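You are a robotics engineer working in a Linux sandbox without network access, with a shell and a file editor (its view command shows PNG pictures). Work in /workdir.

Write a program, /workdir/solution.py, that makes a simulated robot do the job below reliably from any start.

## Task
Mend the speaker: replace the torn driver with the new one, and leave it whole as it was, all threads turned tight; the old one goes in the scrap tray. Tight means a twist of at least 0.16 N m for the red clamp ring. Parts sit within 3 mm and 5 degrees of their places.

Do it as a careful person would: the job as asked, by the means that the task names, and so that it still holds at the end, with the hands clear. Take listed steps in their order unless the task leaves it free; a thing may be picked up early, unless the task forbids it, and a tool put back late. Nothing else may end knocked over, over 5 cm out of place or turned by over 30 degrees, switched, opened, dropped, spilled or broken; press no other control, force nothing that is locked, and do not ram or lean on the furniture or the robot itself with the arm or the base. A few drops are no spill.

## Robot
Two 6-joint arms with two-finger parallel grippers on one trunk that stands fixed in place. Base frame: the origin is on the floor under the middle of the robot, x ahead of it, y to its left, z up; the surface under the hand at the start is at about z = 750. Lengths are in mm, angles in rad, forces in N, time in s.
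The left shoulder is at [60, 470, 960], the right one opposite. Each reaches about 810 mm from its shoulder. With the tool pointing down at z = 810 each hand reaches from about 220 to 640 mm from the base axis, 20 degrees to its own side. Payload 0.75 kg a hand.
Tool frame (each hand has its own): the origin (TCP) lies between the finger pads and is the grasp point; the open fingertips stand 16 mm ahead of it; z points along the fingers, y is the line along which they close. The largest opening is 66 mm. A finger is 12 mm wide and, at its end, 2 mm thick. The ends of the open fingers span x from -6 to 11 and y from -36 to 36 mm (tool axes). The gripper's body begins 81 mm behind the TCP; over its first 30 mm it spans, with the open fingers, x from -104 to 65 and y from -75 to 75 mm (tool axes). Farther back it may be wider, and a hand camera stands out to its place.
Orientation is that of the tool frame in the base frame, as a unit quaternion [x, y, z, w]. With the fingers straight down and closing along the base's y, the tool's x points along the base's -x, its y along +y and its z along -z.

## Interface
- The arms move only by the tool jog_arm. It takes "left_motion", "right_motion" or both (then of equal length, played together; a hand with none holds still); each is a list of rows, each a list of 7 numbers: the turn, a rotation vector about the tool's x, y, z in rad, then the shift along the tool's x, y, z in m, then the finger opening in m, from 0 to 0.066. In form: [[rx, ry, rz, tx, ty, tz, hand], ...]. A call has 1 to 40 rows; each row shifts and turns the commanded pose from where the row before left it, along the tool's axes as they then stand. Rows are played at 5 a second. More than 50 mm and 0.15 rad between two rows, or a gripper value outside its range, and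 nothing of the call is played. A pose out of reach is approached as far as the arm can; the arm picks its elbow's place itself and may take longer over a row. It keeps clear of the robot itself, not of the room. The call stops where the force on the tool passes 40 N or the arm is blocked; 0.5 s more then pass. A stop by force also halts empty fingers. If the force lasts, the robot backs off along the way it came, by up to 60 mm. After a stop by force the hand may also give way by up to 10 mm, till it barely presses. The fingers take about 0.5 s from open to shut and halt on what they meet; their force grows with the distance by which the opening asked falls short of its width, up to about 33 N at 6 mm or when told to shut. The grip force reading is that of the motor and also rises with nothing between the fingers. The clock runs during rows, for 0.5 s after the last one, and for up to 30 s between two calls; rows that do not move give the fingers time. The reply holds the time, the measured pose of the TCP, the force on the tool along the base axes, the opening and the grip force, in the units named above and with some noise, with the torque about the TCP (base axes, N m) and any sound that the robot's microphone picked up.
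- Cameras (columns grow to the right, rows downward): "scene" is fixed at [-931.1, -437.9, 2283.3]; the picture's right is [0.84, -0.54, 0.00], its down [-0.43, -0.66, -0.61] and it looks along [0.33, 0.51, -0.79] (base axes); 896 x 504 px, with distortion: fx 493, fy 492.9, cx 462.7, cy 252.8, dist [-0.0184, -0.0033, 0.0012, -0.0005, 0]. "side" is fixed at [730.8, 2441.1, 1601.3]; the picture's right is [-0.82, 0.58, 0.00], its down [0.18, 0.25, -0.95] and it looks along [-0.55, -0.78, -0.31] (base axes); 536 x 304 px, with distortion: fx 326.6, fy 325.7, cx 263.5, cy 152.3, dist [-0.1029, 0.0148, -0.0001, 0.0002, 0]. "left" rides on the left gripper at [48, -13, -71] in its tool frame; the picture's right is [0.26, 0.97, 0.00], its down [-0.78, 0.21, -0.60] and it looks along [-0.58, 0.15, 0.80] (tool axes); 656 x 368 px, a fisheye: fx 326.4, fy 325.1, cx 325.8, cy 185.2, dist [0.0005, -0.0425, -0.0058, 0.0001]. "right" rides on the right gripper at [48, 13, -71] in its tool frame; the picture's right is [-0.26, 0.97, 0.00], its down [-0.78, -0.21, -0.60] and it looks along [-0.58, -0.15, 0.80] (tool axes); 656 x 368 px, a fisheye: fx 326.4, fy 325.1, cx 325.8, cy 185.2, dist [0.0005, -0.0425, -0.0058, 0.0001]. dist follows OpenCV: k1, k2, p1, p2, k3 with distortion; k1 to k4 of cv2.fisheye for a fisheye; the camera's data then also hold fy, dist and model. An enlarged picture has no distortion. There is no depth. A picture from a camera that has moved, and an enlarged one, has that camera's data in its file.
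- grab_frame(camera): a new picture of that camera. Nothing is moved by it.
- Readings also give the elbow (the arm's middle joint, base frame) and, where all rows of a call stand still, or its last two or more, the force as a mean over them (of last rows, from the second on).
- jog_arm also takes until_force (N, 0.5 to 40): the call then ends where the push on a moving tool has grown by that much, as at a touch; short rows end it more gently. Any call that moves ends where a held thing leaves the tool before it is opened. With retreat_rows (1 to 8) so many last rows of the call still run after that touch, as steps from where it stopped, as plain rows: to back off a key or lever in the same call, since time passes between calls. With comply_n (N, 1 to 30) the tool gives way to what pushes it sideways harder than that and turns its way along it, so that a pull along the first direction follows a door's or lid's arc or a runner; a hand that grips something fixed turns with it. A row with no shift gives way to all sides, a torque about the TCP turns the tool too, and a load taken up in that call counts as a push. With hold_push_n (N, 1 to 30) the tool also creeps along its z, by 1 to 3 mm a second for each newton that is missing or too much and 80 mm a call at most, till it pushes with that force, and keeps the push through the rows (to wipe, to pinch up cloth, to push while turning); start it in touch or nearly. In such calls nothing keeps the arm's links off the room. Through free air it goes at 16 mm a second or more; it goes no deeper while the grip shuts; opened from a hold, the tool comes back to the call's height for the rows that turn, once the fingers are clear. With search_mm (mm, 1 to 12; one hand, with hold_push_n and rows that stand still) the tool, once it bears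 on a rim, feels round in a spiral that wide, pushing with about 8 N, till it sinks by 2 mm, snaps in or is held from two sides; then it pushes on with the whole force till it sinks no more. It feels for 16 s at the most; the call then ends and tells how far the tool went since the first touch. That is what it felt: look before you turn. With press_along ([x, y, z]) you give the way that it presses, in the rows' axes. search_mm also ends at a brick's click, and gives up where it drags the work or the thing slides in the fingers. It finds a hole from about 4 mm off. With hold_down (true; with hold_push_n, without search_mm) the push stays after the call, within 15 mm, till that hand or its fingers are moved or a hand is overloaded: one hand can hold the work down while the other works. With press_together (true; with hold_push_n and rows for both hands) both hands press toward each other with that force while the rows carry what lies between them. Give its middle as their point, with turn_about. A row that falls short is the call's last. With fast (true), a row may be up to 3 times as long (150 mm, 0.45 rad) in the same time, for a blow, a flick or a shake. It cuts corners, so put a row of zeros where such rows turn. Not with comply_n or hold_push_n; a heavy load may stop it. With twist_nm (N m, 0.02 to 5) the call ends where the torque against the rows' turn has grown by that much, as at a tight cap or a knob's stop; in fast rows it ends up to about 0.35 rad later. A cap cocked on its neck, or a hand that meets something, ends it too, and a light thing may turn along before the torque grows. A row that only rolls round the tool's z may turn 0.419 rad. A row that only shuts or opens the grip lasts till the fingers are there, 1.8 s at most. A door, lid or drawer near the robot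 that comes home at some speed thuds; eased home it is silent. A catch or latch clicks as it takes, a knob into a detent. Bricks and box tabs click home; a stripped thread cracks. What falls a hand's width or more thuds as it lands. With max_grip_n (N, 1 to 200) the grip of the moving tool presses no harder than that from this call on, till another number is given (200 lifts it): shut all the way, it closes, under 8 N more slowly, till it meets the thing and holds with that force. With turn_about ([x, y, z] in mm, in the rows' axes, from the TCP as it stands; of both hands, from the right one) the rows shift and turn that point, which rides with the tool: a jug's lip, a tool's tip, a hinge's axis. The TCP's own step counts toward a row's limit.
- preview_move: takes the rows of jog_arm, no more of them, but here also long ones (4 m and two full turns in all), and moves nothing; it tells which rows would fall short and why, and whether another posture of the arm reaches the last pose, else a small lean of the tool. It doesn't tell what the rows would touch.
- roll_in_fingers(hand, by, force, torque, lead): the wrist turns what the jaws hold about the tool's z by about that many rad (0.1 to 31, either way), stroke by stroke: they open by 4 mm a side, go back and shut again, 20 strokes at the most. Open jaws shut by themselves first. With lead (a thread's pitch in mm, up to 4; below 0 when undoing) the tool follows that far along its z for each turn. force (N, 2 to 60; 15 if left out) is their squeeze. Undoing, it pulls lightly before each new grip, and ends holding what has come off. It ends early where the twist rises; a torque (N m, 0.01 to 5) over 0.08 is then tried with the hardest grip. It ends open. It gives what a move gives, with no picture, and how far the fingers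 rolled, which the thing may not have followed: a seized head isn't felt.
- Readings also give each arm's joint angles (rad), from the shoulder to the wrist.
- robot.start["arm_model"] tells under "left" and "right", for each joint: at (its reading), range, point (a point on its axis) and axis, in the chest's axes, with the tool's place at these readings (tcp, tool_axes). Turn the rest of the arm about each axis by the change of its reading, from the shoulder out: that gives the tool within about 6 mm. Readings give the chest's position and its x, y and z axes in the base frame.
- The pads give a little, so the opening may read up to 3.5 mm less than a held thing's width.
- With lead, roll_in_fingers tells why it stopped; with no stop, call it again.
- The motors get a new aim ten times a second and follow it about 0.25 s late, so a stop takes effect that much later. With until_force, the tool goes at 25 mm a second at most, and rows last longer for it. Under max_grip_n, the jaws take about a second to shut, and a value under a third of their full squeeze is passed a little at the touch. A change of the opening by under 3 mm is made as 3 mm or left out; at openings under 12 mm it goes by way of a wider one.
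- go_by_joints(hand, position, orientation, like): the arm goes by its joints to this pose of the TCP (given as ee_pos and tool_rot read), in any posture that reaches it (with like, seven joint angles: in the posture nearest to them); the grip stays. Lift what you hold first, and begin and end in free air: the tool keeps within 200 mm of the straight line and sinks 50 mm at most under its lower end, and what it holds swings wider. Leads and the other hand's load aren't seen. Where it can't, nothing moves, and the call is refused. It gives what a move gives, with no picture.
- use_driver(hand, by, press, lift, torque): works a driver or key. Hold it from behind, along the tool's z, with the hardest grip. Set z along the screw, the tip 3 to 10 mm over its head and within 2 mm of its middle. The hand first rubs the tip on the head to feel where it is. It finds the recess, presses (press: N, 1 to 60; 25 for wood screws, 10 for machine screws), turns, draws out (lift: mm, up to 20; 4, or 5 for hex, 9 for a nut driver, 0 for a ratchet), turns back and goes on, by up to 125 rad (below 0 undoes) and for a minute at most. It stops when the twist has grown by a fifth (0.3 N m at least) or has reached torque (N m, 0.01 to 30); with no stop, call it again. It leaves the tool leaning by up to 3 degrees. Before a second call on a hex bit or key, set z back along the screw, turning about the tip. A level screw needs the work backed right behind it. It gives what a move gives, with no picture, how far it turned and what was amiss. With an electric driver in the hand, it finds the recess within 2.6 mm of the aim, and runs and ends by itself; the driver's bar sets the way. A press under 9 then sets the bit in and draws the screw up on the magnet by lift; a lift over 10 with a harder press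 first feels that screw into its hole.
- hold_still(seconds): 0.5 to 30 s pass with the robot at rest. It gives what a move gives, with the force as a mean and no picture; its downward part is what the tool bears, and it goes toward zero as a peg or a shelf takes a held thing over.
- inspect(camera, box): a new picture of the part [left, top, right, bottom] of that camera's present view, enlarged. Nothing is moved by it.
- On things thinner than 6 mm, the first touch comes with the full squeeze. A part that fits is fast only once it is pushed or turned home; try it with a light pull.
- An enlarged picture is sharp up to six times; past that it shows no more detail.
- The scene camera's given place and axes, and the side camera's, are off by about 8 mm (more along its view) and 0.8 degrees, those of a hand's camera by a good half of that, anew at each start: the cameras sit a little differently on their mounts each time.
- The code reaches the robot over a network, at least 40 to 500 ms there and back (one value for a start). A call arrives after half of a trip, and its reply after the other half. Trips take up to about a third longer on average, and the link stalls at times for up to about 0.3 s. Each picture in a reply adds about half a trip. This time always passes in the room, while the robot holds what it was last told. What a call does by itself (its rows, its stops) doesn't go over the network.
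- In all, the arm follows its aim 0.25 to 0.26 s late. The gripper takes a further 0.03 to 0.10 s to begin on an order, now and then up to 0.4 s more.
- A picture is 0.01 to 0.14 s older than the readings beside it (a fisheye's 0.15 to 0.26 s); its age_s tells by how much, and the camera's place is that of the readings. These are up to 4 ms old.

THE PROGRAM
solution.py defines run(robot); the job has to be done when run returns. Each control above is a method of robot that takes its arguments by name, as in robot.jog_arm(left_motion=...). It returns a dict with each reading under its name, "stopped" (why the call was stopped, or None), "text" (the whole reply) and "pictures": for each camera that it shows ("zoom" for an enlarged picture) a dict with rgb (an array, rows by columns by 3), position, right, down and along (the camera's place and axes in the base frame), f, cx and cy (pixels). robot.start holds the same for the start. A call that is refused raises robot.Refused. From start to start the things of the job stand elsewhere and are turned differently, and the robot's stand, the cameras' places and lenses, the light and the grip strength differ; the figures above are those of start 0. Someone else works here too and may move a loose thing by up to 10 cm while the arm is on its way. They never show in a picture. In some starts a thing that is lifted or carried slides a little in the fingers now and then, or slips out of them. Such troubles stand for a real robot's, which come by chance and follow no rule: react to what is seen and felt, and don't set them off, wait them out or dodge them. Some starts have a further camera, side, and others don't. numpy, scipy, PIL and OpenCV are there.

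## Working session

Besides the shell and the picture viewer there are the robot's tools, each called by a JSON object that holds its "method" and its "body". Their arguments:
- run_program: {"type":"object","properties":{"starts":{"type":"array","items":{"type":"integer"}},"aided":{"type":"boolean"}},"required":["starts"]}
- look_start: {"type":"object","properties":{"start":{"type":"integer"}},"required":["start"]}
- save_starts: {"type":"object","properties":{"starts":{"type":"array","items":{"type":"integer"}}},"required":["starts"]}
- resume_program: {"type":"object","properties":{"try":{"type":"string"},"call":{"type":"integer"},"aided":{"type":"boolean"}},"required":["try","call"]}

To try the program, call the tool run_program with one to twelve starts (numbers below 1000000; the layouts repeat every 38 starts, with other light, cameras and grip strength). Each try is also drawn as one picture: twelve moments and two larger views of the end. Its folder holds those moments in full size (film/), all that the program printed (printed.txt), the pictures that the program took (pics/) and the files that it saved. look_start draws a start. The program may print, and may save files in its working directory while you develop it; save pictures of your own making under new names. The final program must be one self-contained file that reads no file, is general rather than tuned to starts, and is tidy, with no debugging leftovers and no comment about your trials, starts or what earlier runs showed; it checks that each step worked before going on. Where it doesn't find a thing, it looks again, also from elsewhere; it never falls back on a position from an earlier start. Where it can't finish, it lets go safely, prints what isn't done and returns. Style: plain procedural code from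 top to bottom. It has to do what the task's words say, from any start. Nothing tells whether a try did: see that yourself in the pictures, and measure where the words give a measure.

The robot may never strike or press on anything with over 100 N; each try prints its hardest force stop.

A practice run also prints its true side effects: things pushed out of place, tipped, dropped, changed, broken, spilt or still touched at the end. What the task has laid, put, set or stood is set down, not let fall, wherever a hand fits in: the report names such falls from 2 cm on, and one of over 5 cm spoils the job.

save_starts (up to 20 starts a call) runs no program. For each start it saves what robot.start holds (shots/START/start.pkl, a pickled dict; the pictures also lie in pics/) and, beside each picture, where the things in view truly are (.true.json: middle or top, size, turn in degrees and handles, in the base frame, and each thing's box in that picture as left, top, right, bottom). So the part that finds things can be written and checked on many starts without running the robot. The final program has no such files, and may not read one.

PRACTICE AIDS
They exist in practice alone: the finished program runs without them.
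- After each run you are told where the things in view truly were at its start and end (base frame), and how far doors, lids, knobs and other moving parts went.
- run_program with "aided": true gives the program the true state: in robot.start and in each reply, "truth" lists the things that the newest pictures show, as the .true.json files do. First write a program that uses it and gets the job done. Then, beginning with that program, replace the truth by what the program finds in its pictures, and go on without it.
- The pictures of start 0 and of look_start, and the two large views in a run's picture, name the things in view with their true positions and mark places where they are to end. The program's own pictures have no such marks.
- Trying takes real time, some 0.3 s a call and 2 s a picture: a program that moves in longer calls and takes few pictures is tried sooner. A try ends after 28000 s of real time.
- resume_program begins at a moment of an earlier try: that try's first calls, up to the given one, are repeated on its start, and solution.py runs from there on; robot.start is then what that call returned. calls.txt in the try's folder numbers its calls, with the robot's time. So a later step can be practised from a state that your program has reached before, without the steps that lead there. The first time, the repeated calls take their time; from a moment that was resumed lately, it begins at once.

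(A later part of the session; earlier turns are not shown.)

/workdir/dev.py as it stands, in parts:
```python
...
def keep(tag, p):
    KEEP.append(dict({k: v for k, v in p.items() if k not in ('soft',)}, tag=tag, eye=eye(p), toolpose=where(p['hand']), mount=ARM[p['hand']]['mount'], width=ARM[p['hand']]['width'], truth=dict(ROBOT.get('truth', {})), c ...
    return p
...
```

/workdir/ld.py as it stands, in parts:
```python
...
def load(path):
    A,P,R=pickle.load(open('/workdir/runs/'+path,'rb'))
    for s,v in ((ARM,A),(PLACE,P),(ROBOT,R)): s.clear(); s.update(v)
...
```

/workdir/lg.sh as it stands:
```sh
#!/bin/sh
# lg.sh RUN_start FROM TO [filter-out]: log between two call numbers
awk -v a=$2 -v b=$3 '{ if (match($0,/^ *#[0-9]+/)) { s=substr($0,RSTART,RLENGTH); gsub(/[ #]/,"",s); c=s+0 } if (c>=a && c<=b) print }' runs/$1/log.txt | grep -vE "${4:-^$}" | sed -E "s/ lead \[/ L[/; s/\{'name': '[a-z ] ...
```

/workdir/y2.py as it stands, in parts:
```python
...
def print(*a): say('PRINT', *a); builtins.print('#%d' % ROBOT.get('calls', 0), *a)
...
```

{"method": "run_program", "body": {"starts": [137,138,139,140,141,142,143,144,145,146,147,148], "aided": true}}

```text
start 137: the program ran to its end; ended at 784 s after 431 calls; force stops 0; side effects: none; picture: runs/054_start137/film.png
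truly, at the start (base frame, mm): black speaker housing middle [421.0, -69.0, 777.0], turned -137.0 degrees; new driver middle [328.0, 147.0, 769.0], turned 121.0 degrees; grey speaker grille middle [421.0, -69.0, 800.0], turned -137.0 degrees; scrap top [414.0, -223.0, 761.0], turned -89.0 degrees; teal kit board middle [439.0, -12.0, 758.0], turned -89.0 degrees; scrap tray middle [414.0, -223.0, 768.0], turned -89.0 degrees; leaflet middle [729.0, -6.0, 883.0], turned -89.0 degrees
truly, at the end (base frame, mm): black speaker housing middle [421.0, -69.0, 777.0], turned -137.0 degrees; new driver middle [436.0, -54.0, 794.0], turned 65.0 degrees; red clamp ring middle [437.0, -54.0, 799.0], turned -140.0 degrees; grey speaker grille middle [421.0, -69.0, 800.0], turned -137.0 degrees; torn driver middle [415.0, -222.0, 773.0], turned -115.0 degrees; scrap top [414.0, -223.0, 761.0], turned -89.0 degrees; scrap tray middle [414.0, -223.0, 768.0], turned -89.0 degrees; teal kit board middle [440.0, -12.0, 758.0], turned -89.0 degrees; yellow cloth middle [704.0, 422.0, 772.0], its own corners [[594.0, 391.0, 751.0], [718.0, 385.0, 751.0], [748.0, 502.0, 751.0], [675.0, 368.0, 772.0]], 18% lying open
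#431 The speaker is mended.

start 138: the program ran to its end; ended at 773 s after 432 calls; force stops 0; side effects: none; picture: runs/054_start138/film.png
truly, at the start (base frame, mm): black speaker housing middle [380.0, -92.0, 777.0], turned -43.0 degrees; new driver middle [475.0, 52.0, 769.0], turned -115.0 degrees; grey speaker grille middle [380.0, -92.0, 800.0], turned -43.0 degrees; scrap top [418.0, -315.0, 761.0], turned -90.0 degrees; scrap tray middle [418.0, -315.0, 768.0], turned -90.0 degrees; teal kit board middle [448.0, -105.0, 758.0], turned -90.0 degrees; leaflet middle [733.0, -108.0, 883.0], turned -90.0 degrees
truly, at the end (base frame, mm): black speaker housing middle [374.0, -94.0, 777.0], turned -52.0 degrees; new driver middle [361.0, -77.0, 794.0], turned -100.0 degrees; grey speaker grille middle [374.0, -94.0, 800.0], turned -51.0 degrees; torn driver middle [420.0, -314.0, 773.0], turned -71.0 degrees; scrap top [418.0, -315.0, 761.0], turned -90.0 degrees; scrap tray middle [418.0, -315.0, 768.0], turned -90.0 degrees; teal kit board middle [448.0, -105.0, 758.0], turned -90.0 degrees; yellow cloth middle [704.0, 322.0, 772.0], its own corners [[594.0, 291.0, 751.0], [718.0, 285.0, 751.0], [748.0, 402.0, 751.0], [675.0, 268.0, 772.0]], 18% lying open
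#233 Once more: the fingers missed the ring
#253 Once more: the ring has moved
#432 The speaker is mended.

start 139: the program ran to its end; ended at 827 s after 434 calls; force stops 0; side effects: none; picture: runs/054_start139/film.png
truly, at the start (base frame, mm): black speaker housing middle [454.0, -31.0, 777.0], turned -38.0 degrees; new driver middle [329.0, 174.0, 769.0], turned -27.0 degrees; grey speaker grille middle [454.0, -31.0, 800.0], turned -38.0 degrees; scrap top [400.0, -274.0, 761.0], turned -90.0 degrees; scrap tray middle [400.0, -274.0, 768.0], turned -90.0 degrees; teal kit board middle [431.0, -64.0, 758.0], turned -90.0 degrees; leaflet middle [713.0, -59.0, 883.0], turned -89.0 degrees
truly, at the end (base frame, mm): black speaker housing middle [455.0, -31.0, 777.0], turned -38.0 degrees; grey speaker grille middle [455.0, -30.0, 800.0], turned -38.0 degrees; torn driver middle [403.0, -273.0, 773.0], turned -62.0 degrees; scrap top [400.0, -274.0, 761.0], turned -90.0 degrees; scrap tray middle [400.0, -274.0, 768.0], turned -90.0 degrees; teal kit board middle [431.0, -64.0, 758.0], turned -90.0 degrees; yellow cloth middle [704.0, 372.0, 772.0], its own corners [[594.0, 341.0, 751.0], [718.0, 335.0, 751.0], [748.0, 452.0, 751.0], [675.0, 318.0, 772.0]], 18% lying open
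#400 Once more: the grip has loosened the grille
#434 The speaker is mended.

start 140: the program ran to its end; ended at 880 s after 431 calls; force stops 0; side effects: none; picture: runs/054_start140/film.png
truly, at the start (base frame, mm): black speaker housing middle [524.0, 143.0, 777.0], turned -126.0 degrees; new driver middle [367.0, 177.0, 769.0], turned -177.0 degrees; grey speaker grille middle [524.0, 143.0, 800.0], turned -126.0 degrees; scrap top [418.0, -215.0, 761.0], turned -90.0 degrees; teal kit board middle [448.0, -5.0, 758.0], turned -90.0 degrees; scrap tray middle [418.0, -215.0, 768.0], turned -90.0 degrees; leaflet middle [740.0, -7.0, 883.0], turned -88.0 degrees
truly, at the end (base frame, mm): black speaker housing middle [525.0, 143.0, 777.0], turned -126.0 degrees; grey speaker grille middle [525.0, 143.0, 800.0], turned -126.0 degrees; torn driver middle [422.0, -212.0, 773.0], turned -75.0 degrees; scrap top [418.0, -215.0, 761.0], turned -90.0 degrees; scrap tray middle [418.0, -215.0, 768.0], turned -90.0 degrees; teal kit board middle [448.0, -5.0, 758.0], turned -90.0 degrees; yellow cloth middle [704.0, 422.0, 772.0], its own corners [[594.0, 391.0, 751.0], [718.0, 385.0, 751.0], [748.0, 502.0, 751.0], [675.0, 368.0, 772.0]], 18% lying open
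truly, parts that move: spares box lid turns from 90 (shut) to 0 (open) degrees: -0 at the start, -0 to -0 on the way, -0 at the end; spares box back wall turns from 90 (shut) to 0 (open) degrees: -0 at the start, -0 to -0 on the way, -0 at the end
#248 Once more: the new driver is not where it was
#257 Once more: the new driver has moved
#431 The speaker is mended.

start 141: the program ran to its end; ended at 873 s after 445 calls; force stops 0; side effects: none; picture: runs/054_start141/film.png
truly, at the start (base frame, mm): black speaker housing middle [488.0, 190.0, 777.0], turned -72.0 degrees; new driver middle [370.0, 89.0, 769.0], turned 85.0 degrees; grey speaker grille middle [488.0, 190.0, 800.0], turned -72.0 degrees; scrap top [409.0, -223.0, 761.0], turned -90.0 degrees; teal kit board middle [438.0, -13.0, 758.0], turned -90.0 degrees; scrap tray middle [409.0, -223.0, 768.0], turned -90.0 degrees; yellow cloth middle [704.0, 422.0, 772.0], its own corners [[594.0, 391.0, 751.0], [718.0, 385.0, 751.0], [748.0, 502.0, 751.0], [675.0, 368.0, 772.0]], 18% lying open; leaflet middle [721.0, -12.0, 883.0], turned -89.0 degrees
truly, at the end (base frame, mm): black speaker housing middle [491.0, 192.0, 777.0], turned -72.0 degrees; grey speaker grille middle [491.0, 192.0, 800.0], turned -72.0 degrees; torn driver middle [412.0, -221.0, 773.0], turned -106.0 degrees; scrap top [409.0, -223.0, 761.0], turned -90.0 degrees; scrap tray middle [409.0, -223.0, 768.0], turned -90.0 degrees; teal kit board middle [438.0, -13.0, 758.0], turned -90.0 degrees; yellow cloth middle [704.0, 422.0, 772.0], its own corners [[594.0, 391.0, 751.0], [718.0, 385.0, 751.0], [748.0, 502.0, 751.0], [675.0, 368.0, 772.0]], 18% lying open
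truly, parts that move: spares box lid flap turns from 90 (shut) to 0 (open) degrees: 0 at the start, 0 to 0 on the way, 0 at the end; spares box lid turns from 90 (shut) to 0 (open) degrees: -0 at the start, -0 to -0 on the way, -0 at the end
#56 Once more: something lies where the speaker was to stand
#61 Once more: something lies where the speaker was to stand
#72 Once more: the speaker has moved
#445 The speaker is mended.

start 142: the program ran to its end; ended at 793 s after 414 calls; force stops 0; side effects: none; picture: runs/054_start142/film.png
truly, at the start (base frame, mm): black speaker housing middle [412.0, 12.0, 777.0], turned -72.0 degrees; new driver middle [359.0, 176.0, 769.0], turned 60.0 degrees; grey speaker grille middle [412.0, 12.0, 800.0], turned -72.0 degrees; scrap top [418.0, -265.0, 761.0], turned -90.0 degrees; scrap tray middle [418.0, -265.0, 768.0], turned -90.0 degrees; teal kit board middle [448.0, -55.0, 758.0], turned -90.0 degrees; leaflet middle [747.0, -58.0, 883.0], turned -89.0 degrees
truly, at the end (base frame, mm): black speaker housing middle [412.0, 12.0, 777.0], turned -73.0 degrees; grey speaker grille middle [412.0, 12.0, 800.0], turned -73.0 degrees; torn driver middle [420.0, -264.0, 773.0], turned -99.0 degrees; scrap top [418.0, -265.0, 761.0], turned -90.0 degrees; scrap tray middle [418.0, -265.0, 768.0], turned -90.0 degrees; teal kit board middle [448.0, -55.0, 758.0], turned -90.0 degrees; yellow cloth middle [704.0, 372.0, 772.0], its own corners [[594.0, 341.0, 751.0], [718.0, 335.0, 751.0], [748.0, 452.0, 751.0], [675.0, 318.0, 772.0]], 18% lying open
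truly, parts that move: spares box lid turns from 90 (shut) to 0 (open) degrees: -0 at the start, -0 to -0 on the way, -0 at the end
#414 The speaker is mended.

start 143: the program ran to its end; ended at 858 s after 404 calls; force stops 0; side effects: none; picture: runs/054_start143/film.png
truly, at the start (base frame, mm): black speaker housing middle [512.0, 94.0, 777.0], turned -116.0 degrees; new driver middle [320.0, 36.0, 769.0], turned 84.0 degrees; grey speaker grille middle [512.0, 94.0, 800.0], turned -116.0 degrees; scrap top [407.0, -211.0, 761.0], turned -90.0 degrees; scrap tray middle [407.0, -211.0, 768.0], turned -90.0 degrees; teal kit board middle [435.0, 0.0, 758.0], turned -90.0 degrees; leaflet middle [740.0, -16.0, 883.0], turned -89.0 degrees
truly, at the end (base frame, mm): black speaker housing middle [512.0, 95.0, 777.0], turned -116.0 degrees; new driver middle [521.0, 115.0, 794.0], turned 65.0 degrees; grey speaker grille middle [512.0, 95.0, 800.0], turned -116.0 degrees; scrap top [407.0, -210.0, 761.0], turned -90.0 degrees; scrap tray middle [407.0, -210.0, 768.0], turned -90.0 degrees; teal kit board middle [435.0, 0.0, 758.0], turned -90.0 degrees; yellow cloth middle [704.0, 422.0, 772.0], its own corners [[594.0, 391.0, 751.0], [718.0, 385.0, 751.0], [748.0, 502.0, 751.0], [675.0, 368.0, 772.0]], 18% lying open
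#404 The speaker is mended.

start 144: the program ran to its end; ended at 971 s after 431 calls; force stops 0; side effects: none; picture: runs/054_start144/film.png
truly, at the start (base frame, mm): black speaker housing middle [471.0, -95.0, 777.0], turned -99.0 degrees; new driver middle [329.0, 41.0, 769.0], turned -79.0 degrees; grey speaker grille middle [471.0, -95.0, 800.0], turned -99.0 degrees; scrap top [410.0, -226.0, 761.0], turned -90.0 degrees; scrap tray middle [410.0, -226.0, 768.0], turned -90.0 degrees; teal kit board middle [441.0, -16.0, 758.0], turned -90.0 degrees; leaflet middle [733.0, -12.0, 883.0], turned -92.0 degrees
truly, at the end (base frame, mm): black speaker housing middle [467.0, -98.0, 777.0], turned -99.0 degrees; new driver middle [471.0, -77.0, 794.0], turned -100.0 degrees; red clamp ring middle [471.0, -77.0, 800.0], turned -83.0 degrees; grey speaker grille middle [467.0, -98.0, 800.0], turned -99.0 degrees; torn driver middle [413.0, -224.0, 773.0], turned -103.0 degrees; scrap top [410.0, -226.0, 761.0], turned -90.0 degrees; scrap tray middle [410.0, -226.0, 768.0], turned -90.0 degrees; teal kit board middle [441.0, -17.0, 758.0], turned -90.0 degrees; yellow cloth middle [704.0, 422.0, 772.0], its own corners [[594.0, 391.0, 751.0], [718.0, 385.0, 751.0], [748.0, 502.0, 751.0], [675.0, 368.0, 772.0]], 18% lying open
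truly, parts that move: spares box lid flap turns from 90 (shut) to 0 (open) degrees: 0 at the start, 0 to 0 on the way, 0 at the end; spares box lid turns from 90 (shut) to 0 (open) degrees: -0 at the start, -0 to -0 on the way, -0 at the end
#431 The speaker is mended.

start 145: the program ran to its end; ended at 1052 s after 511 calls; force stops 0; side effects: none; picture: runs/054_start145/film.png
truly, at the start (base frame, mm): black speaker housing middle [406.0, 28.0, 777.0], turned -101.0 degrees; new driver middle [363.0, 201.0, 769.0], turned 105.0 degrees; grey speaker grille middle [406.0, 28.0, 800.0], turned -101.0 degrees; scrap top [418.0, -215.0, 761.0], turned -90.0 degrees; scrap tray middle [418.0, -215.0, 768.0], turned -90.0 degrees; teal kit board middle [448.0, -5.0, 758.0], turned -90.0 degrees; leaflet middle [733.0, -18.0, 883.0], turned -87.0 degrees
truly, at the end (base frame, mm): black speaker housing middle [408.0, 26.0, 777.0], turned -101.0 degrees; grey speaker grille middle [408.0, 26.0, 800.0], turned -101.0 degrees; torn driver middle [423.0, -212.0, 773.0], turned -81.0 degrees; scrap top [418.0, -215.0, 761.0], turned -90.0 degrees; scrap tray middle [418.0, -215.0, 768.0], turned -90.0 degrees; teal kit board middle [448.0, -5.0, 758.0], turned -90.0 degrees; yellow cloth middle [704.0, 422.0, 772.0], its own corners [[594.0, 391.0, 751.0], [718.0, 385.0, 751.0], [748.0, 502.0, 751.0], [675.0, 368.0, 772.0]], 18% lying open
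truly, parts that move: spares box lid flap turns from 90 (shut) to 0 (open) degrees: 0 at the start, 0 to 0 on the way, 0 at the end; spares box lid turns from 90 (shut) to 0 (open) degrees: -0 at the start, -0 to -0 on the way, -0 at the end; spares box right lid wing turns from 90 (shut) to 0 (open) degrees: 0 at the start, 0 to 0 on the way, 0 at the end
#48 Once more: the grip has loosened the grille
#405 Once more: the grille is not where it was
#418 Once more: the grille has moved
#467 Once more: something lies where the speaker was to stand
#472 Once more: something lies where the speaker was to stand
#511 The speaker is mended.

start 146: the program ran to its end; ended at 775 s after 404 calls; force stops 0; side effects: none; picture: runs/054_start146/film.png
truly, at the start (base frame, mm): black speaker housing middle [485.0, 57.0, 777.0], turned -59.0 degrees; new driver middle [467.0, 180.0, 769.0], turned -164.0 degrees; grey speaker grille middle [485.0, 57.0, 800.0], turned -59.0 degrees; scrap top [408.0, -214.0, 761.0], turned -90.0 degrees; scrap tray middle [408.0, -214.0, 768.0], turned -90.0 degrees; teal kit board middle [438.0, -4.0, 758.0], turned -90.0 degrees; leaflet middle [727.0, -21.0, 883.0], turned -92.0 degrees
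truly, at the end (base frame, mm): black speaker housing middle [485.0, 57.0, 777.0], turned -58.0 degrees; grey speaker grille middle [485.0, 57.0, 800.0], turned -58.0 degrees; torn driver middle [412.0, -211.0, 773.0], turned -80.0 degrees; scrap top [408.0, -214.0, 761.0], turned -90.0 degrees; scrap tray middle [408.0, -214.0, 768.0], turned -90.0 degrees; teal kit board middle [438.0, -4.0, 758.0], turned -90.0 degrees; yellow cloth middle [704.0, 422.0, 772.0], its own corners [[594.0, 391.0, 751.0], [717.0, 386.0, 751.0], [748.0, 503.0, 751.0], [675.0, 368.0, 772.0]], 18% lying open
truly, parts that move: spares box lid flap turns from 90 (shut) to 0 (open) degrees: 0 at the start, 0 to 0 on the way, 0 at the end; spares box lid turns from 90 (shut) to 0 (open) degrees: -0 at the start, -0 to -0 on the way, -0 at the end
#404 The speaker is mended.

start 147: the program ran to its end; ended at 737 s after 363 calls; force stops 2, the hardest at 40 N; side effects: none; picture: runs/054_start147/film.png
truly, at the start (base frame, mm): black speaker housing middle [405.0, -137.0, 777.0], turned -116.0 degrees; new driver middle [317.0, 13.0, 769.0], turned -79.0 degrees; grey speaker grille middle [405.0, -137.0, 800.0], turned -116.0 degrees; scrap top [408.0, -306.0, 761.0], turned -90.0 degrees; teal kit board middle [438.0, -96.0, 758.0], turned -90.0 degrees; scrap tray middle [408.0, -306.0, 768.0], turned -90.0 degrees; leaflet middle [741.0, -113.0, 883.0], turned -88.0 degrees
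truly, at the end (base frame, mm): black speaker housing middle [344.0, -329.0, 777.0], turned -160.0 degrees; new driver middle [317.0, 13.0, 769.0], turned -79.0 degrees; red clamp ring middle [554.0, -271.0, 766.0], turned 4.0 degrees; grey speaker grille middle [552.0, -173.0, 770.0], turned -60.0 degrees; torn driver middle [365.0, -322.0, 794.0], turned 156.0 degrees; scrap top [498.0, -400.0, 761.0], turned -162.0 degrees; scrap tray middle [498.0, -400.0, 768.0], turned -162.0 degrees; teal kit board middle [438.0, -96.0, 758.0], turned -90.0 degrees; yellow cloth middle [704.0, 322.0, 772.0], its own corners [[594.0, 291.0, 751.0], [718.0, 285.0, 751.0], [748.0, 402.0, 751.0], [675.0, 268.0, 772.0]], 18% lying open
#207 Once more: something lies where the ring was to stand
#211 Once more: something lies where the ring was to stand
#238 Once more: something lies where the ring was to stand
#242 Once more: something lies where the ring was to stand
#257 Once more: the housing has moved
#286 Once more: something lies where the ring was to stand
#290 Once more: the right hand ran into something
#320 Once more: something lies where the ring was to stand
#325 Once more: the right hand ran into something
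#350 Once more: something lies where the ring was to stand
#350 Stopped: ten attempts have failed. Not done: take the clamp ring off, put the torn driver in the scrap tray, put the new driver in, screw the clamp ring tight, press the grille on, put the speaker back, clear the hands.

start 148: the program ran to its end; ended at 885 s after 462 calls; force stops 0; side effects: none; picture: runs/054_start148/film.png
truly, at the start (base frame, mm): black speaker housing middle [523.0, 91.0, 777.0], turned -70.0 degrees; new driver middle [429.0, 204.0, 769.0], turned 135.0 degrees; grey speaker grille middle [523.0, 91.0, 800.0], turned -70.0 degrees; scrap top [418.0, -215.0, 761.0], turned -90.0 degrees; teal kit board middle [448.0, -5.0, 758.0], turned -90.0 degrees; scrap tray middle [418.0, -215.0, 768.0], turned -90.0 degrees
truly, at the end (base frame, mm): black speaker housing middle [522.0, 92.0, 777.0], turned -69.0 degrees; grey speaker grille middle [522.0, 92.0, 800.0], turned -69.0 degrees; scrap top [418.0, -215.0, 761.0], turned -90.0 degrees; scrap tray middle [418.0, -215.0, 768.0], turned -90.0 degrees; teal kit board middle [448.0, -5.0, 758.0], turned -90.0 degrees; yellow cloth middle [704.0, 422.0, 772.0], its own corners [[594.0, 391.0, 751.0], [717.0, 386.0, 751.0], [748.0, 503.0, 751.0], [675.0, 368.0, 772.0]], 18% lying open
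#380 Once more: the grille is not where it was
#393 Once more: the grille has moved
#462 The speaker is mended.
```

```bash
cd /workdir; grep -n "remove_ring" runs/054_start147/log.txt | head -3; W=210 ./lg.sh 054_start147 140 212 "settled|moved" | head -120
```

```text
139:#133 t289 > remove_ring
277:#225 t474 > remove_ring
341:#255 t530 > remove_ring
 see ring 0.92 true [397.0, -104.0, 800.0] top [790.0, 809.0] yaw -82.0 tilt 0 | err [-5.03 3.42] 0.1
#146 t310 >> unscrew right
#146 t310 >>> regrip_ring right -2.70 1
#148 roll -2.80 q -2.79 tw 0.03 r [391.4 -99.3 816.4] L[ 2 -25 -5 -1 -3 9] F [3.3, 2.0, 0.0] T [-0.16, 0.23, -0.01] w 60.0 0.1
#149 roll -2.70 q -2.69 tw 0.00 r [391.4 -99.2 816.5] L[ 2 -25 -5 -1 -3 2] F [-2.5, -4.4, -1.4] T [0.17, -0.24, 0.02] w 60.0 0.1
 see ring 0.70 true [397.0, -104.0, 800.0] top [790.0, 809.0] yaw -82.0 tilt 0 | err [-3.65 4.09] 0.1
#154 grip 0 r [392.2 -98.4 814.5] L[ 4 -26 -4 -2 -6 6] F [0.4, -0.9, 0.0] T [-0.11, 0.12, -0.01] w 44.7 33.0
#154 t321 >>> loosen right
#155 bear 12 r [392.1 -98.2 814. ] L[ 3 21 9 4 0 9] F [6.5, 7.0, 17.9] T [-0.35, 0.16, 0.15] w 44.6 32.9
#156 roll -1.99 q -1.99 tw 0.08 r [391.5 -98.7 811.5] L[ 4 15 10 0 -2 -5] F [-1.3, -3.5, 16.4] T [0.22, -0.16, -0.12] w 43.6 30.2
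#156 t326 >>>> housing_turn right
 see housing 0.86 true [399.0, -125.0, 777.0] top [757.0, 797.0] yaw -81.0 tilt 0 | err [-3.88 4.41] -0.4
#157 <<<< housing_turn = 0.01
#158 bear 3 r [391.5 -98.9 811.7] L[ 2 -3 1 4 -8 5] F [-6.9, -7.3, 4.4] T [0.17, -0.3, 0.01] w 43.6 29.5
#159 roll 2.70 q 2.69 tw 0.04 r [392. -99. 811.] L[ 4 -4 1 2 -6 -2] F [6.0, 5.0, 11.8] T [-0.57, 0.27, -0.11] w 43.5 29.3
#159 t332 >>> regrip_ring right -2.70 1
#161 grip 55 r [391.9 -99. 811.3] L[ 2 -25 -7 2 -3 7] F [5.1, 5.2, -0.3] T [-0.17, 0.24, 0.0] w 54.5 0.1
#162 roll -2.80 q -2.78 tw 0.06 r [391.6 -98.2 811.6] L[ 1 -24 -7 0 -1 14] F [-4.2, -3.4, -0.8] T [0.03, -0.07, 0.04] w 54.5 0.2
#163 roll -2.70 q -2.69 tw 0.00 r [391.7 -98.2 811.9] L[ 1 -24 -6 0 -2 5] F [-4.2, -4.1, -2.2] T [0.2, -0.19, 0.01] w 54.5 0.0
 see ring 0.70 true [395.0, -103.0, 801.0] top [792.0, 810.0] yaw -143.0 tilt 0 | err [-3.57 3.89] 61.6
#168 grip 0 r [390.9 -99.9 816.1] L[ -1 -27 -5 0 -2 2] F [-1.1, 0.0, 0.1] T [-0.08, 0.09, -0.04] w 44.9 33.1
#169 bear 3 r [391. -99.7 816. ] L[ 2 -2 0 2 -2 8] F [-5.6, -7.5, 3.8] T [0.02, -0.49, -0.04] w 44.9 33.2
#170 roll 2.70 q 2.69 tw 0.06 r [391.1 -99.6 816.5] L[ 2 -1 0 2 -3 -5] F [-1.8, -1.8, 9.8] T [-0.29, 0.02, -0.08] w 44.8 32.8
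#170 t352 >>> regrip_ring right -2.70 1
#172 grip 55 r [390.2 -98.8 816.9] L[ 1 -27 -5 -3 -4 6] F [3.4, 4.6, -0.9] T [-0.07, 0.16, -0.02] w 54.8 0.1
#173 roll -2.80 q -2.78 tw 0.09 r [391.1 -98. 817.4] L[ 2 -27 -3 -3 -1 20] F [7.0, 8.0, 0.6] T [-0.23, 0.15, 0.06] w 54.8 0.1
#174 roll -2.70 q -2.69 tw 0.00 r [391.6 -98.9 817.4] L[ 2 -27 -3 2 -3 2] F [2.4, 1.7, -2.5] T [0.17, -0.1, -0.04] w 54.8 0.0
 see ring 0.76 true [395.0, -103.0, 802.0] top [793.0, 811.0] yaw 166.0 tilt 0 | err [-3.17 3.9 ] -67.4
#176 grip 0 r [391.4 -99.2 817.4] L[ 2 -26 -4 2 -3 2] F [7.4, 9.7, 2.9] T [-0.31, 0.34, -0.01] w 45.0 32.8
#177 bear 3 r [391.3 -99.2 817.4] L[ 2 -1 -1 4 -4 7] F [-5.6, -8.2, 4.3] T [0.26, -0.12, 0.09] w 45.0 33.3
#178 roll 2.70 q 2.70 tw 0.02 r [391.7 -99.1 817.9] L[ 2 -1 1 3 -4 0] F [5.0, 5.1, 11.7] T [-0.58, 0.18, -0.06] w 45.0 33.1
#178 t368 >>> regrip_ring right -2.70 1
#180 grip 55 r [392. -98.8 818. ] L[ 2 -27 -6 3 1 8] F [5.1, 4.7, 0.4] T [-0.22, 0.19, -0.01] w 55.0 0.1
#181 roll -2.80 q -2.78 tw 0.00 r [391.7 -98.2 818.6] L[ 2 -27 -4 -1 -2 13] F [0.3, 0.4, -1.6] T [-0.05, -0.02, 0.05] w 55.0 0.0
#182 roll -2.70 q -2.69 tw 0.00 r [391.7 -97.9 818.8] L[ 2 -26 -4 -2 -1 5] F [-3.9, -3.7, -2.2] T [0.17, -0.25, 0.01] w 55.0 0.0
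 see ring 0.77 true [396.0, -103.0, 803.0] top [794.0, 813.0] yaw 115.0 tilt 0 | err [-3.87 4.32] -16.4
#184 grip 0 r [392. -97.9 819. ] L[ 2 -26 -4 -2 -1 5] F [4.0, 5.5, 1.5] T [-0.3, 0.27, -0.03] w 43.8 33.3
#185 bear 3 r [392.2 -97.8 818.8] L[ 2 -1 -2 4 0 4] F [-2.4, -3.4, 9.1] T [0.17, -0.06, -0.01] w 43.8 32.9
#186 roll 2.70 q 2.70 tw 0.03 r [392.3 -98.2 819.3] L[ 3 0 -2 1 -2 2] F [1.2, 0.2, 8.7] T [-0.43, 0.17, -0.03] w 43.8 32.5
#186 t384 >>> lifts_off right
 see ring 0.71 true [394.0, -102.0, 805.0] top [795.0, 814.0] yaw 69.0 tilt 0 | err [-3.63 3.36] 29.6
 see housing 0.97 true [397.0, -124.0, 778.0] top [758.0, 798.0] yaw -80.0 tilt 0 | err [-3.35 3.32] -0.7
#189 <<< lifts_off = False
#189 t390 >>> regrip_ring right -2.70 1
#191 grip 55 r [392.2 -97.6 827.4] L[ 1 -26 -7 3 2 9] F [4.5, 5.5, -0.2] T [-0.23, 0.2, -0.01] w 54.7 0.2
#192 roll -2.80 q -2.79 tw 0.00 r [391.3 -97.3 828.2] L[ 1 -25 -5 -2 -4 7] F [0.2, 0.2, -1.1] T [-0.15, 0.18, 0.03] w 54.7 0.1
#193 roll -2.70 q -2.70 tw 0.10 r [391.9 -97.7 828.3] L[ 1 -25 -4 2 -4 -4] F [-5.9, -6.3, -2.0] T [0.26, -0.16, -0.08] w 54.7 0.1
 see ring 0.74 true [394.0, -102.0, 804.0] top [795.0, 813.0] yaw 69.0 tilt 0 | err [-3.95 3.8 ] 29.6
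#197 grip 0 r [390. -98. 821.6] L[ -2 -29 3 2 -8 4] F [-0.4, -0.3, -0.5] T [-0.17, 0.16, -0.03] w 45.1 33.0
#198 bear 3 r [390.6 -97.5 821.5] L[ 1 -1 1 3 -5 4] F [-9.5, -10.4, 6.8] T [0.34, -0.1, 0.02] w 45.1 33.3
#199 roll 2.70 q 2.68 tw 0.15 r [390. -98.8 819.8] L[ 2 -5 1 3 -9 -14] F [-0.7, -0.8, 7.3] T [-0.27, -0.24, -0.29] w 43.8 28.8
#199 t409 >>> lifts_off right
 see ring 0.83 true [394.0, -101.0, 812.0] top [802.0, 821.0] yaw 5.0 tilt 0 | err [-3.25 3.16] -86.4
 detect housing pic 47 None 
 see housing 0.0 true [376.0, -113.0, 785.0] top [764.0, 805.0] yaw -146.0 tilt 0 | err [19.12 -7.59] 64.6
#201 <<< lifts_off = True
 see_held True [-1.12 0.43 6.15] tilt 0.6 [390.5 -97.9 821.5 y-81] 'centre': [394.0, -101.0, 812.0], 'yaw': 5.0, 'tilt': 0, 'foot_top_z': [803.0, 821.0]}
#204 roll 0.00 q 0.01 tw 0.10 r [394.1 -92.9 847.2] L[ 1 -55 5 -2 -6 14] F [3.5, 4.1, -6.1] T [0.2, -0.24, 0.04] w 43.8 28.5
#204 t418 >> spot_aside right
#204 t418 >>> next_leg old driver [402.4 -305.3 785.0 y-90] (0.00,0.30,0.45,0.60)
#204 <<< next_leg = ((right,(2.26,0.00,0),[402.4 -305.3 785.0 y-104]),True)
#204 t418 >>> next_leg new driver [391.8 -98.8 806.8 y-81] (0.00)
#204 <<< next_leg = ((right,(1.10,0.00,0),[391.8 -98.8 806.8 y-15]),True)
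#204 << spot_aside = [322.0 -196.0 775.5 y125]
#204 t418 >> set_down right [322.0 -196.0 775.5 y125]
#204 t418 >>> carry right [322.0 -196.0 775.5 y125] 0
 see_held True [-1.19 0.33 6.29] tilt 1.3 [325.3 -193.5 813.9 y126] 'centre': [330.0, -198.0, 804.0], 'yaw': -148.0, 'tilt': 0, 'foot_top_z': [795.0, 814.0]}
PRINT Once more: something lies where the ring was to stand
#207 t425 > clear_hands
 see_held True [-0.1 0.3 0.36] tilt 2.1 [326.3 -192.6 812.5 y125] 'centre': [330.0, -197.0, 804.0], 'yaw': -148.0, 'tilt': 0, 'foot_top_z': [795.0, 813.0]}
#208 t425 >> spot_aside right
#208 t425 >>> next_leg old driver [402.4 -305.3 785.0 y-90] (0.00,0.30,0.45,0.60)
#208 <<< next_leg = ((right,(2.26,0.00,0),[402.4 -305.3 785.0 y-104]),True)
#208 t425 >>> next_leg new driver [391.8 -98.8 806.8 y-81] (0.00)
#208 <<< next_leg = ((right,(1.10,0.00,0),[391.8 -98.8 806.8 y-15]),True)
#208 << spot_aside = [514.0 -316.0 775.5 y125]
#208 t425 >> set_down right [514.0 -316.0 775.5 y125] 12
#208 t425 >>> carry right [514.0 -316.0 775.5 y125] 12
 see_held True [ 0.57 0.34 -0.61] tilt 1.0 [513.2 -306.0 812.5 y126] 'centre': [517.0, -309.0, 804.0], 'yaw': -147.0, 'tilt': 0, 'foot_top_z': [795.0, 813.0]}
PRINT Once more: something lies where the ring was to stand
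#211 t435 > clear_hands
 see_held True [ 1.66 0.32 -8.03] tilt 1.7 [515.4 -305.8 811.8 y126] 'centre': [519.0, -309.0, 804.0], 'yaw': -146.0, 'tilt': 0, 'foot_top_z': [795.0, 813.0]}
#212 t435 >> spot_aside right
#212 t435 >>> next_leg old driver [402.4 -305.3 785.0 y-90] (0.00,0.30,0.45,0.60)
#212 <<< next_leg = ((right,(2.26,0.00,0),[402.4 -305.3 785.0 y-104]),True)
#212 t435 >>> next_leg new driver [391.8 -98.8 806.8 y-81] (0.00)
#212 <<< next_leg = ((right,(1.10,0.00,0),[391.8 -98.8 806.8 y-15]),True)
#212 << spot_aside = [390.7 -97.8 821.9 y-81]
#212 t435 >> set_down right [390.7 -97.8 821.9 y-81] 12
#212 t435 >>> carry right [390.7 -97.8 821.9 y-81] 12
```

```bash
cd /workdir && W=230 ./lg.sh 054_start147 186 204 "XXXX" | head -50; grep -c "lifts_off = False" runs/0[345]*/log.txt | grep -v ":0" | head -30; grep -l "lifts_off = True" runs/0[345]*/log.txt | wc -l; ls runs/054_start147/pics | sed -n 1,200p | grep png | awk 'NR>40 && NR<56' | tr '\n' ' '
```

```text
#186 roll 2.70 q 2.70 tw 0.03 r [392.3 -98.2 819.3] L[ 3 0 -2 1 -2 2] F [1.2, 0.2, 8.7] T [-0.43, 0.17, -0.03] w 43.8 32.5
#186 t384 >>> lifts_off right
#187 moved r [391.7 -97.8 828.2] err [-0.53 0.33 -1.12] [ 0.08 0.21 -0.38] L[ 2 -50 -15 -1 3 4] F [4.1, 4.3, -5.6] T [0.0, 0.03, -0.02] w 43.7 33.0
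 detect ring pic 45 0.72 0.89 [390.4 -98.6 815.1 y-81] moved [-0.3 -1.74 -7.25]
 see ring 0.71 true [394.0, -102.0, 805.0] top [795.0, 814.0] yaw 69.0 tilt 0 | err [-3.63 3.36] 29.6
 detect housing pic 45 0.97 0.68 [393.6 -120.7 788.9 y-81] moved [-0.13 -1.47 1.05]
 see housing 0.97 true [397.0, -124.0, 778.0] top [758.0, 798.0] yaw -80.0 tilt 0 | err [-3.35 3.32] -0.7
#189 moved r [391.8 -98.1 826.9] err [-0.43 0.02 7.65] [ 0.35 0.01 -0.17] L[ 3 7 4 -6 -20 5] F [-0.2, 1.6, 19.6] T [-0.42, 0.4, -0.06] w 43.6 32.6
#189 <<< lifts_off = False
#189 t390 >>> regrip_ring right -2.70 1
#191 grip 55 r [392.2 -97.6 827.4] L[ 1 -26 -7 3 2 9] F [4.5, 5.5, -0.2] T [-0.23, 0.2, -0.01] w 54.7 0.2
#192 roll -2.80 q -2.79 tw 0.00 r [391.3 -97.3 828.2] L[ 1 -25 -5 -2 -4 7] F [0.2, 0.2, -1.1] T [-0.15, 0.18, 0.03] w 54.7 0.1
#193 roll -2.70 q -2.70 tw 0.10 r [391.9 -97.7 828.3] L[ 1 -25 -4 2 -4 -4] F [-5.9, -6.3, -2.0] T [0.26, -0.16, -0.08] w 54.7 0.1
 detect ring pic 46 0.74 1.00 [390.1 -98.2 814.2 y-81] moved [-0.78 -1.99 0.67]
 see ring 0.74 true [394.0, -102.0, 804.0] top [795.0, 813.0] yaw 69.0 tilt 0 | err [-3.95 3.8 ] 29.6
#196 settled r [389.9 -98.2 821.5] err [-0.18 0.03 2.33] [0.1 1.22 0.46] L[ -2 -29 2 2 -9 4] F [-6.1, -6.9, -2.1] T [0.21, -0.2, 0.02] w 54.7 0.1
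#197 grip 0 r [390. -98. 821.6] L[ -2 -29 3 2 -8 4] F [-0.4, -0.3, -0.5] T [-0.17, 0.16, -0.03] w 45.1 33.0
#198 bear 3 r [390.6 -97.5 821.5] L[ 1 -1 1 3 -5 4] F [-9.5, -10.4, 6.8] T [0.34, -0.1, 0.02] w 45.1 33.3
#199 roll 2.70 q 2.68 tw 0.15 r [390. -98.8 819.8] L[ 2 -5 1 3 -9 -14] F [-0.7, -0.8, 7.3] T [-0.27, -0.24, -0.29] w 43.8 28.8
#199 t409 >>> lifts_off right
#200 moved r [391.5 -97.1 827.6] err [ 1.51 1.7 -2.18] [ 0.07 -0.09 0.16] L[ 1 -57 -5 3 -1 8] F [0.7, 0.8, -9.0] T [0.26, -0.28, 0.04] w 43.8 29.1
 detect ring pic 47 0.83 0.86 [390.7 -97.8 821.9 y-81] moved [-0.26 0.74 -0.1 ]
 see ring 0.83 true [394.0, -101.0, 812.0] top [802.0, 821.0] yaw 5.0 tilt 0 | err [-3.25 3.16] -86.4
 detect housing pic 47 None 
 see housing 0.0 true [376.0, -113.0, 785.0] top [764.0, 805.0] yaw -146.0 tilt 0 | err [19.12 -7.59] 64.6
#201 <<< lifts_off = True
 see_held True [-1.12 0.43 6.15] tilt 0.6 [390.5 -97.9 821.5 y-81] 'centre': [394.0, -101.0, 812.0], 'yaw': 5.0, 'tilt': 0, 'foot_top_z': [803.0, 821.0]}
#203 moved r [393.4 -94.5 842. ] err [ 1.9 2.55 -3.63] [-0.12 0.15 0.07] L[ 1 -65 5 2 -8 6] F [-0.9, -0.6, -9.2] T [0.25, -0.25, 0.02] w 43.8 28.6
#204 roll 0.00 q 0.01 tw 0.10 r [394.1 -92.9 847.2] L[ 1 -55 5 -2 -6 14] F [3.5, 4.1, -6.1] T [0.2, -0.24, 0.04] w 43.8 28.5
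#204 t418 >> spot_aside right
#204 t418 >>> next_leg old driver [402.4 -305.3 785.0 y-90] (0.00,0.30,0.45,0.60)
#204 <<< next_leg = ((right,(2.26,0.00,0),[402.4 -305.3 785.0 y-104]),True)
#204 t418 >>> next_leg new driver [391.8 -98.8 806.8 y-81] (0.00)
#204 <<< next_leg = ((right,(1.10,0.00,0),[391.8 -98.8 806.8 y-15]),True)
#204 << spot_aside = [322.0 -196.0 775.5 y125]
#204 t418 >> set_down right [322.0 -196.0 775.5 y125]
#204 t418 >>> carry right [322.0 -196.0 775.5 y125] 0
runs/036_start35/log.txt:1
runs/054_start147/log.txt:1
96
154_right.png 165_right.png 167_right.png 171_right.png 180_right.png 188_right.png 196_right.png 208_right.png 216_right.png 222_right.png 228_right.png 236_right.png 237_right.png 242_right.png 244_right.png 
```

```bash
cd /workdir && cat mp.py; ls runs/054_start147/pics | grep png | awk 'NR>44 && NR<52' | tr '\n' ' '; python - <<'EOF'
import pickle,cv2,numpy as np
K=pickle.load(open('/workdir/runs/054_start147/keep.pkl','rb'))
print([(i,k['call']) for i,k in enumerate(K) if 175<k['call']<210])
ims=[K[i]['rgb'][:,:,::-1] for i,k in enumerate(K) if 180<k['call']<207][:6]
while len(ims)<6: ims.append(ims[0]*0)
cv2.imwrite('/tmp/m.png',np.vstack([np.hstack(ims[i:i+2]) for i in (0,2,4)]))
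EOF
```

```text
import sys,glob,cv2,json,numpy as np,os
run,a,b=sys.argv[1],int(sys.argv[2]),int(sys.argv[3]); cols=int(sys.argv[4]) if len(sys.argv)>4 else 3; sc=float(sys.argv[5]) if len(sys.argv)>5 else 0.6
ims=[]
for f in sorted(glob.glob('runs/%s/pics/*.png'%run)):
    n=int(os.path.basename(f)[:3])
    if a<=n<=b and ('left' in f or 'right' in f):
        im=cv2.resize(cv2.imread(f),None,fx=sc,fy=sc,interpolation=cv2.INTER_AREA); j=json.load(open(f[:-4]+'.json'))
        cv2.putText(im,'%s %s'%(os.path.basename(f)[:5],np.round(j['position']).astype(int)),(3,14),0,0.45,(0,255,255),1); ims.append(im)
while len(ims)%cols: ims.append(0*ims[0])
cv2.imwrite('/tmp/m.png',np.vstack([np.hstack(ims[i:i+cols]) for i in range(0,len(ims),cols)]))
180_right.png 188_right.png 196_right.png 208_right.png 216_right.png 222_right.png 228_right.png [(44, 183), (45, 188), (46, 194), (47, 201), (48, 202), (49, 206), (50, 208)]
```

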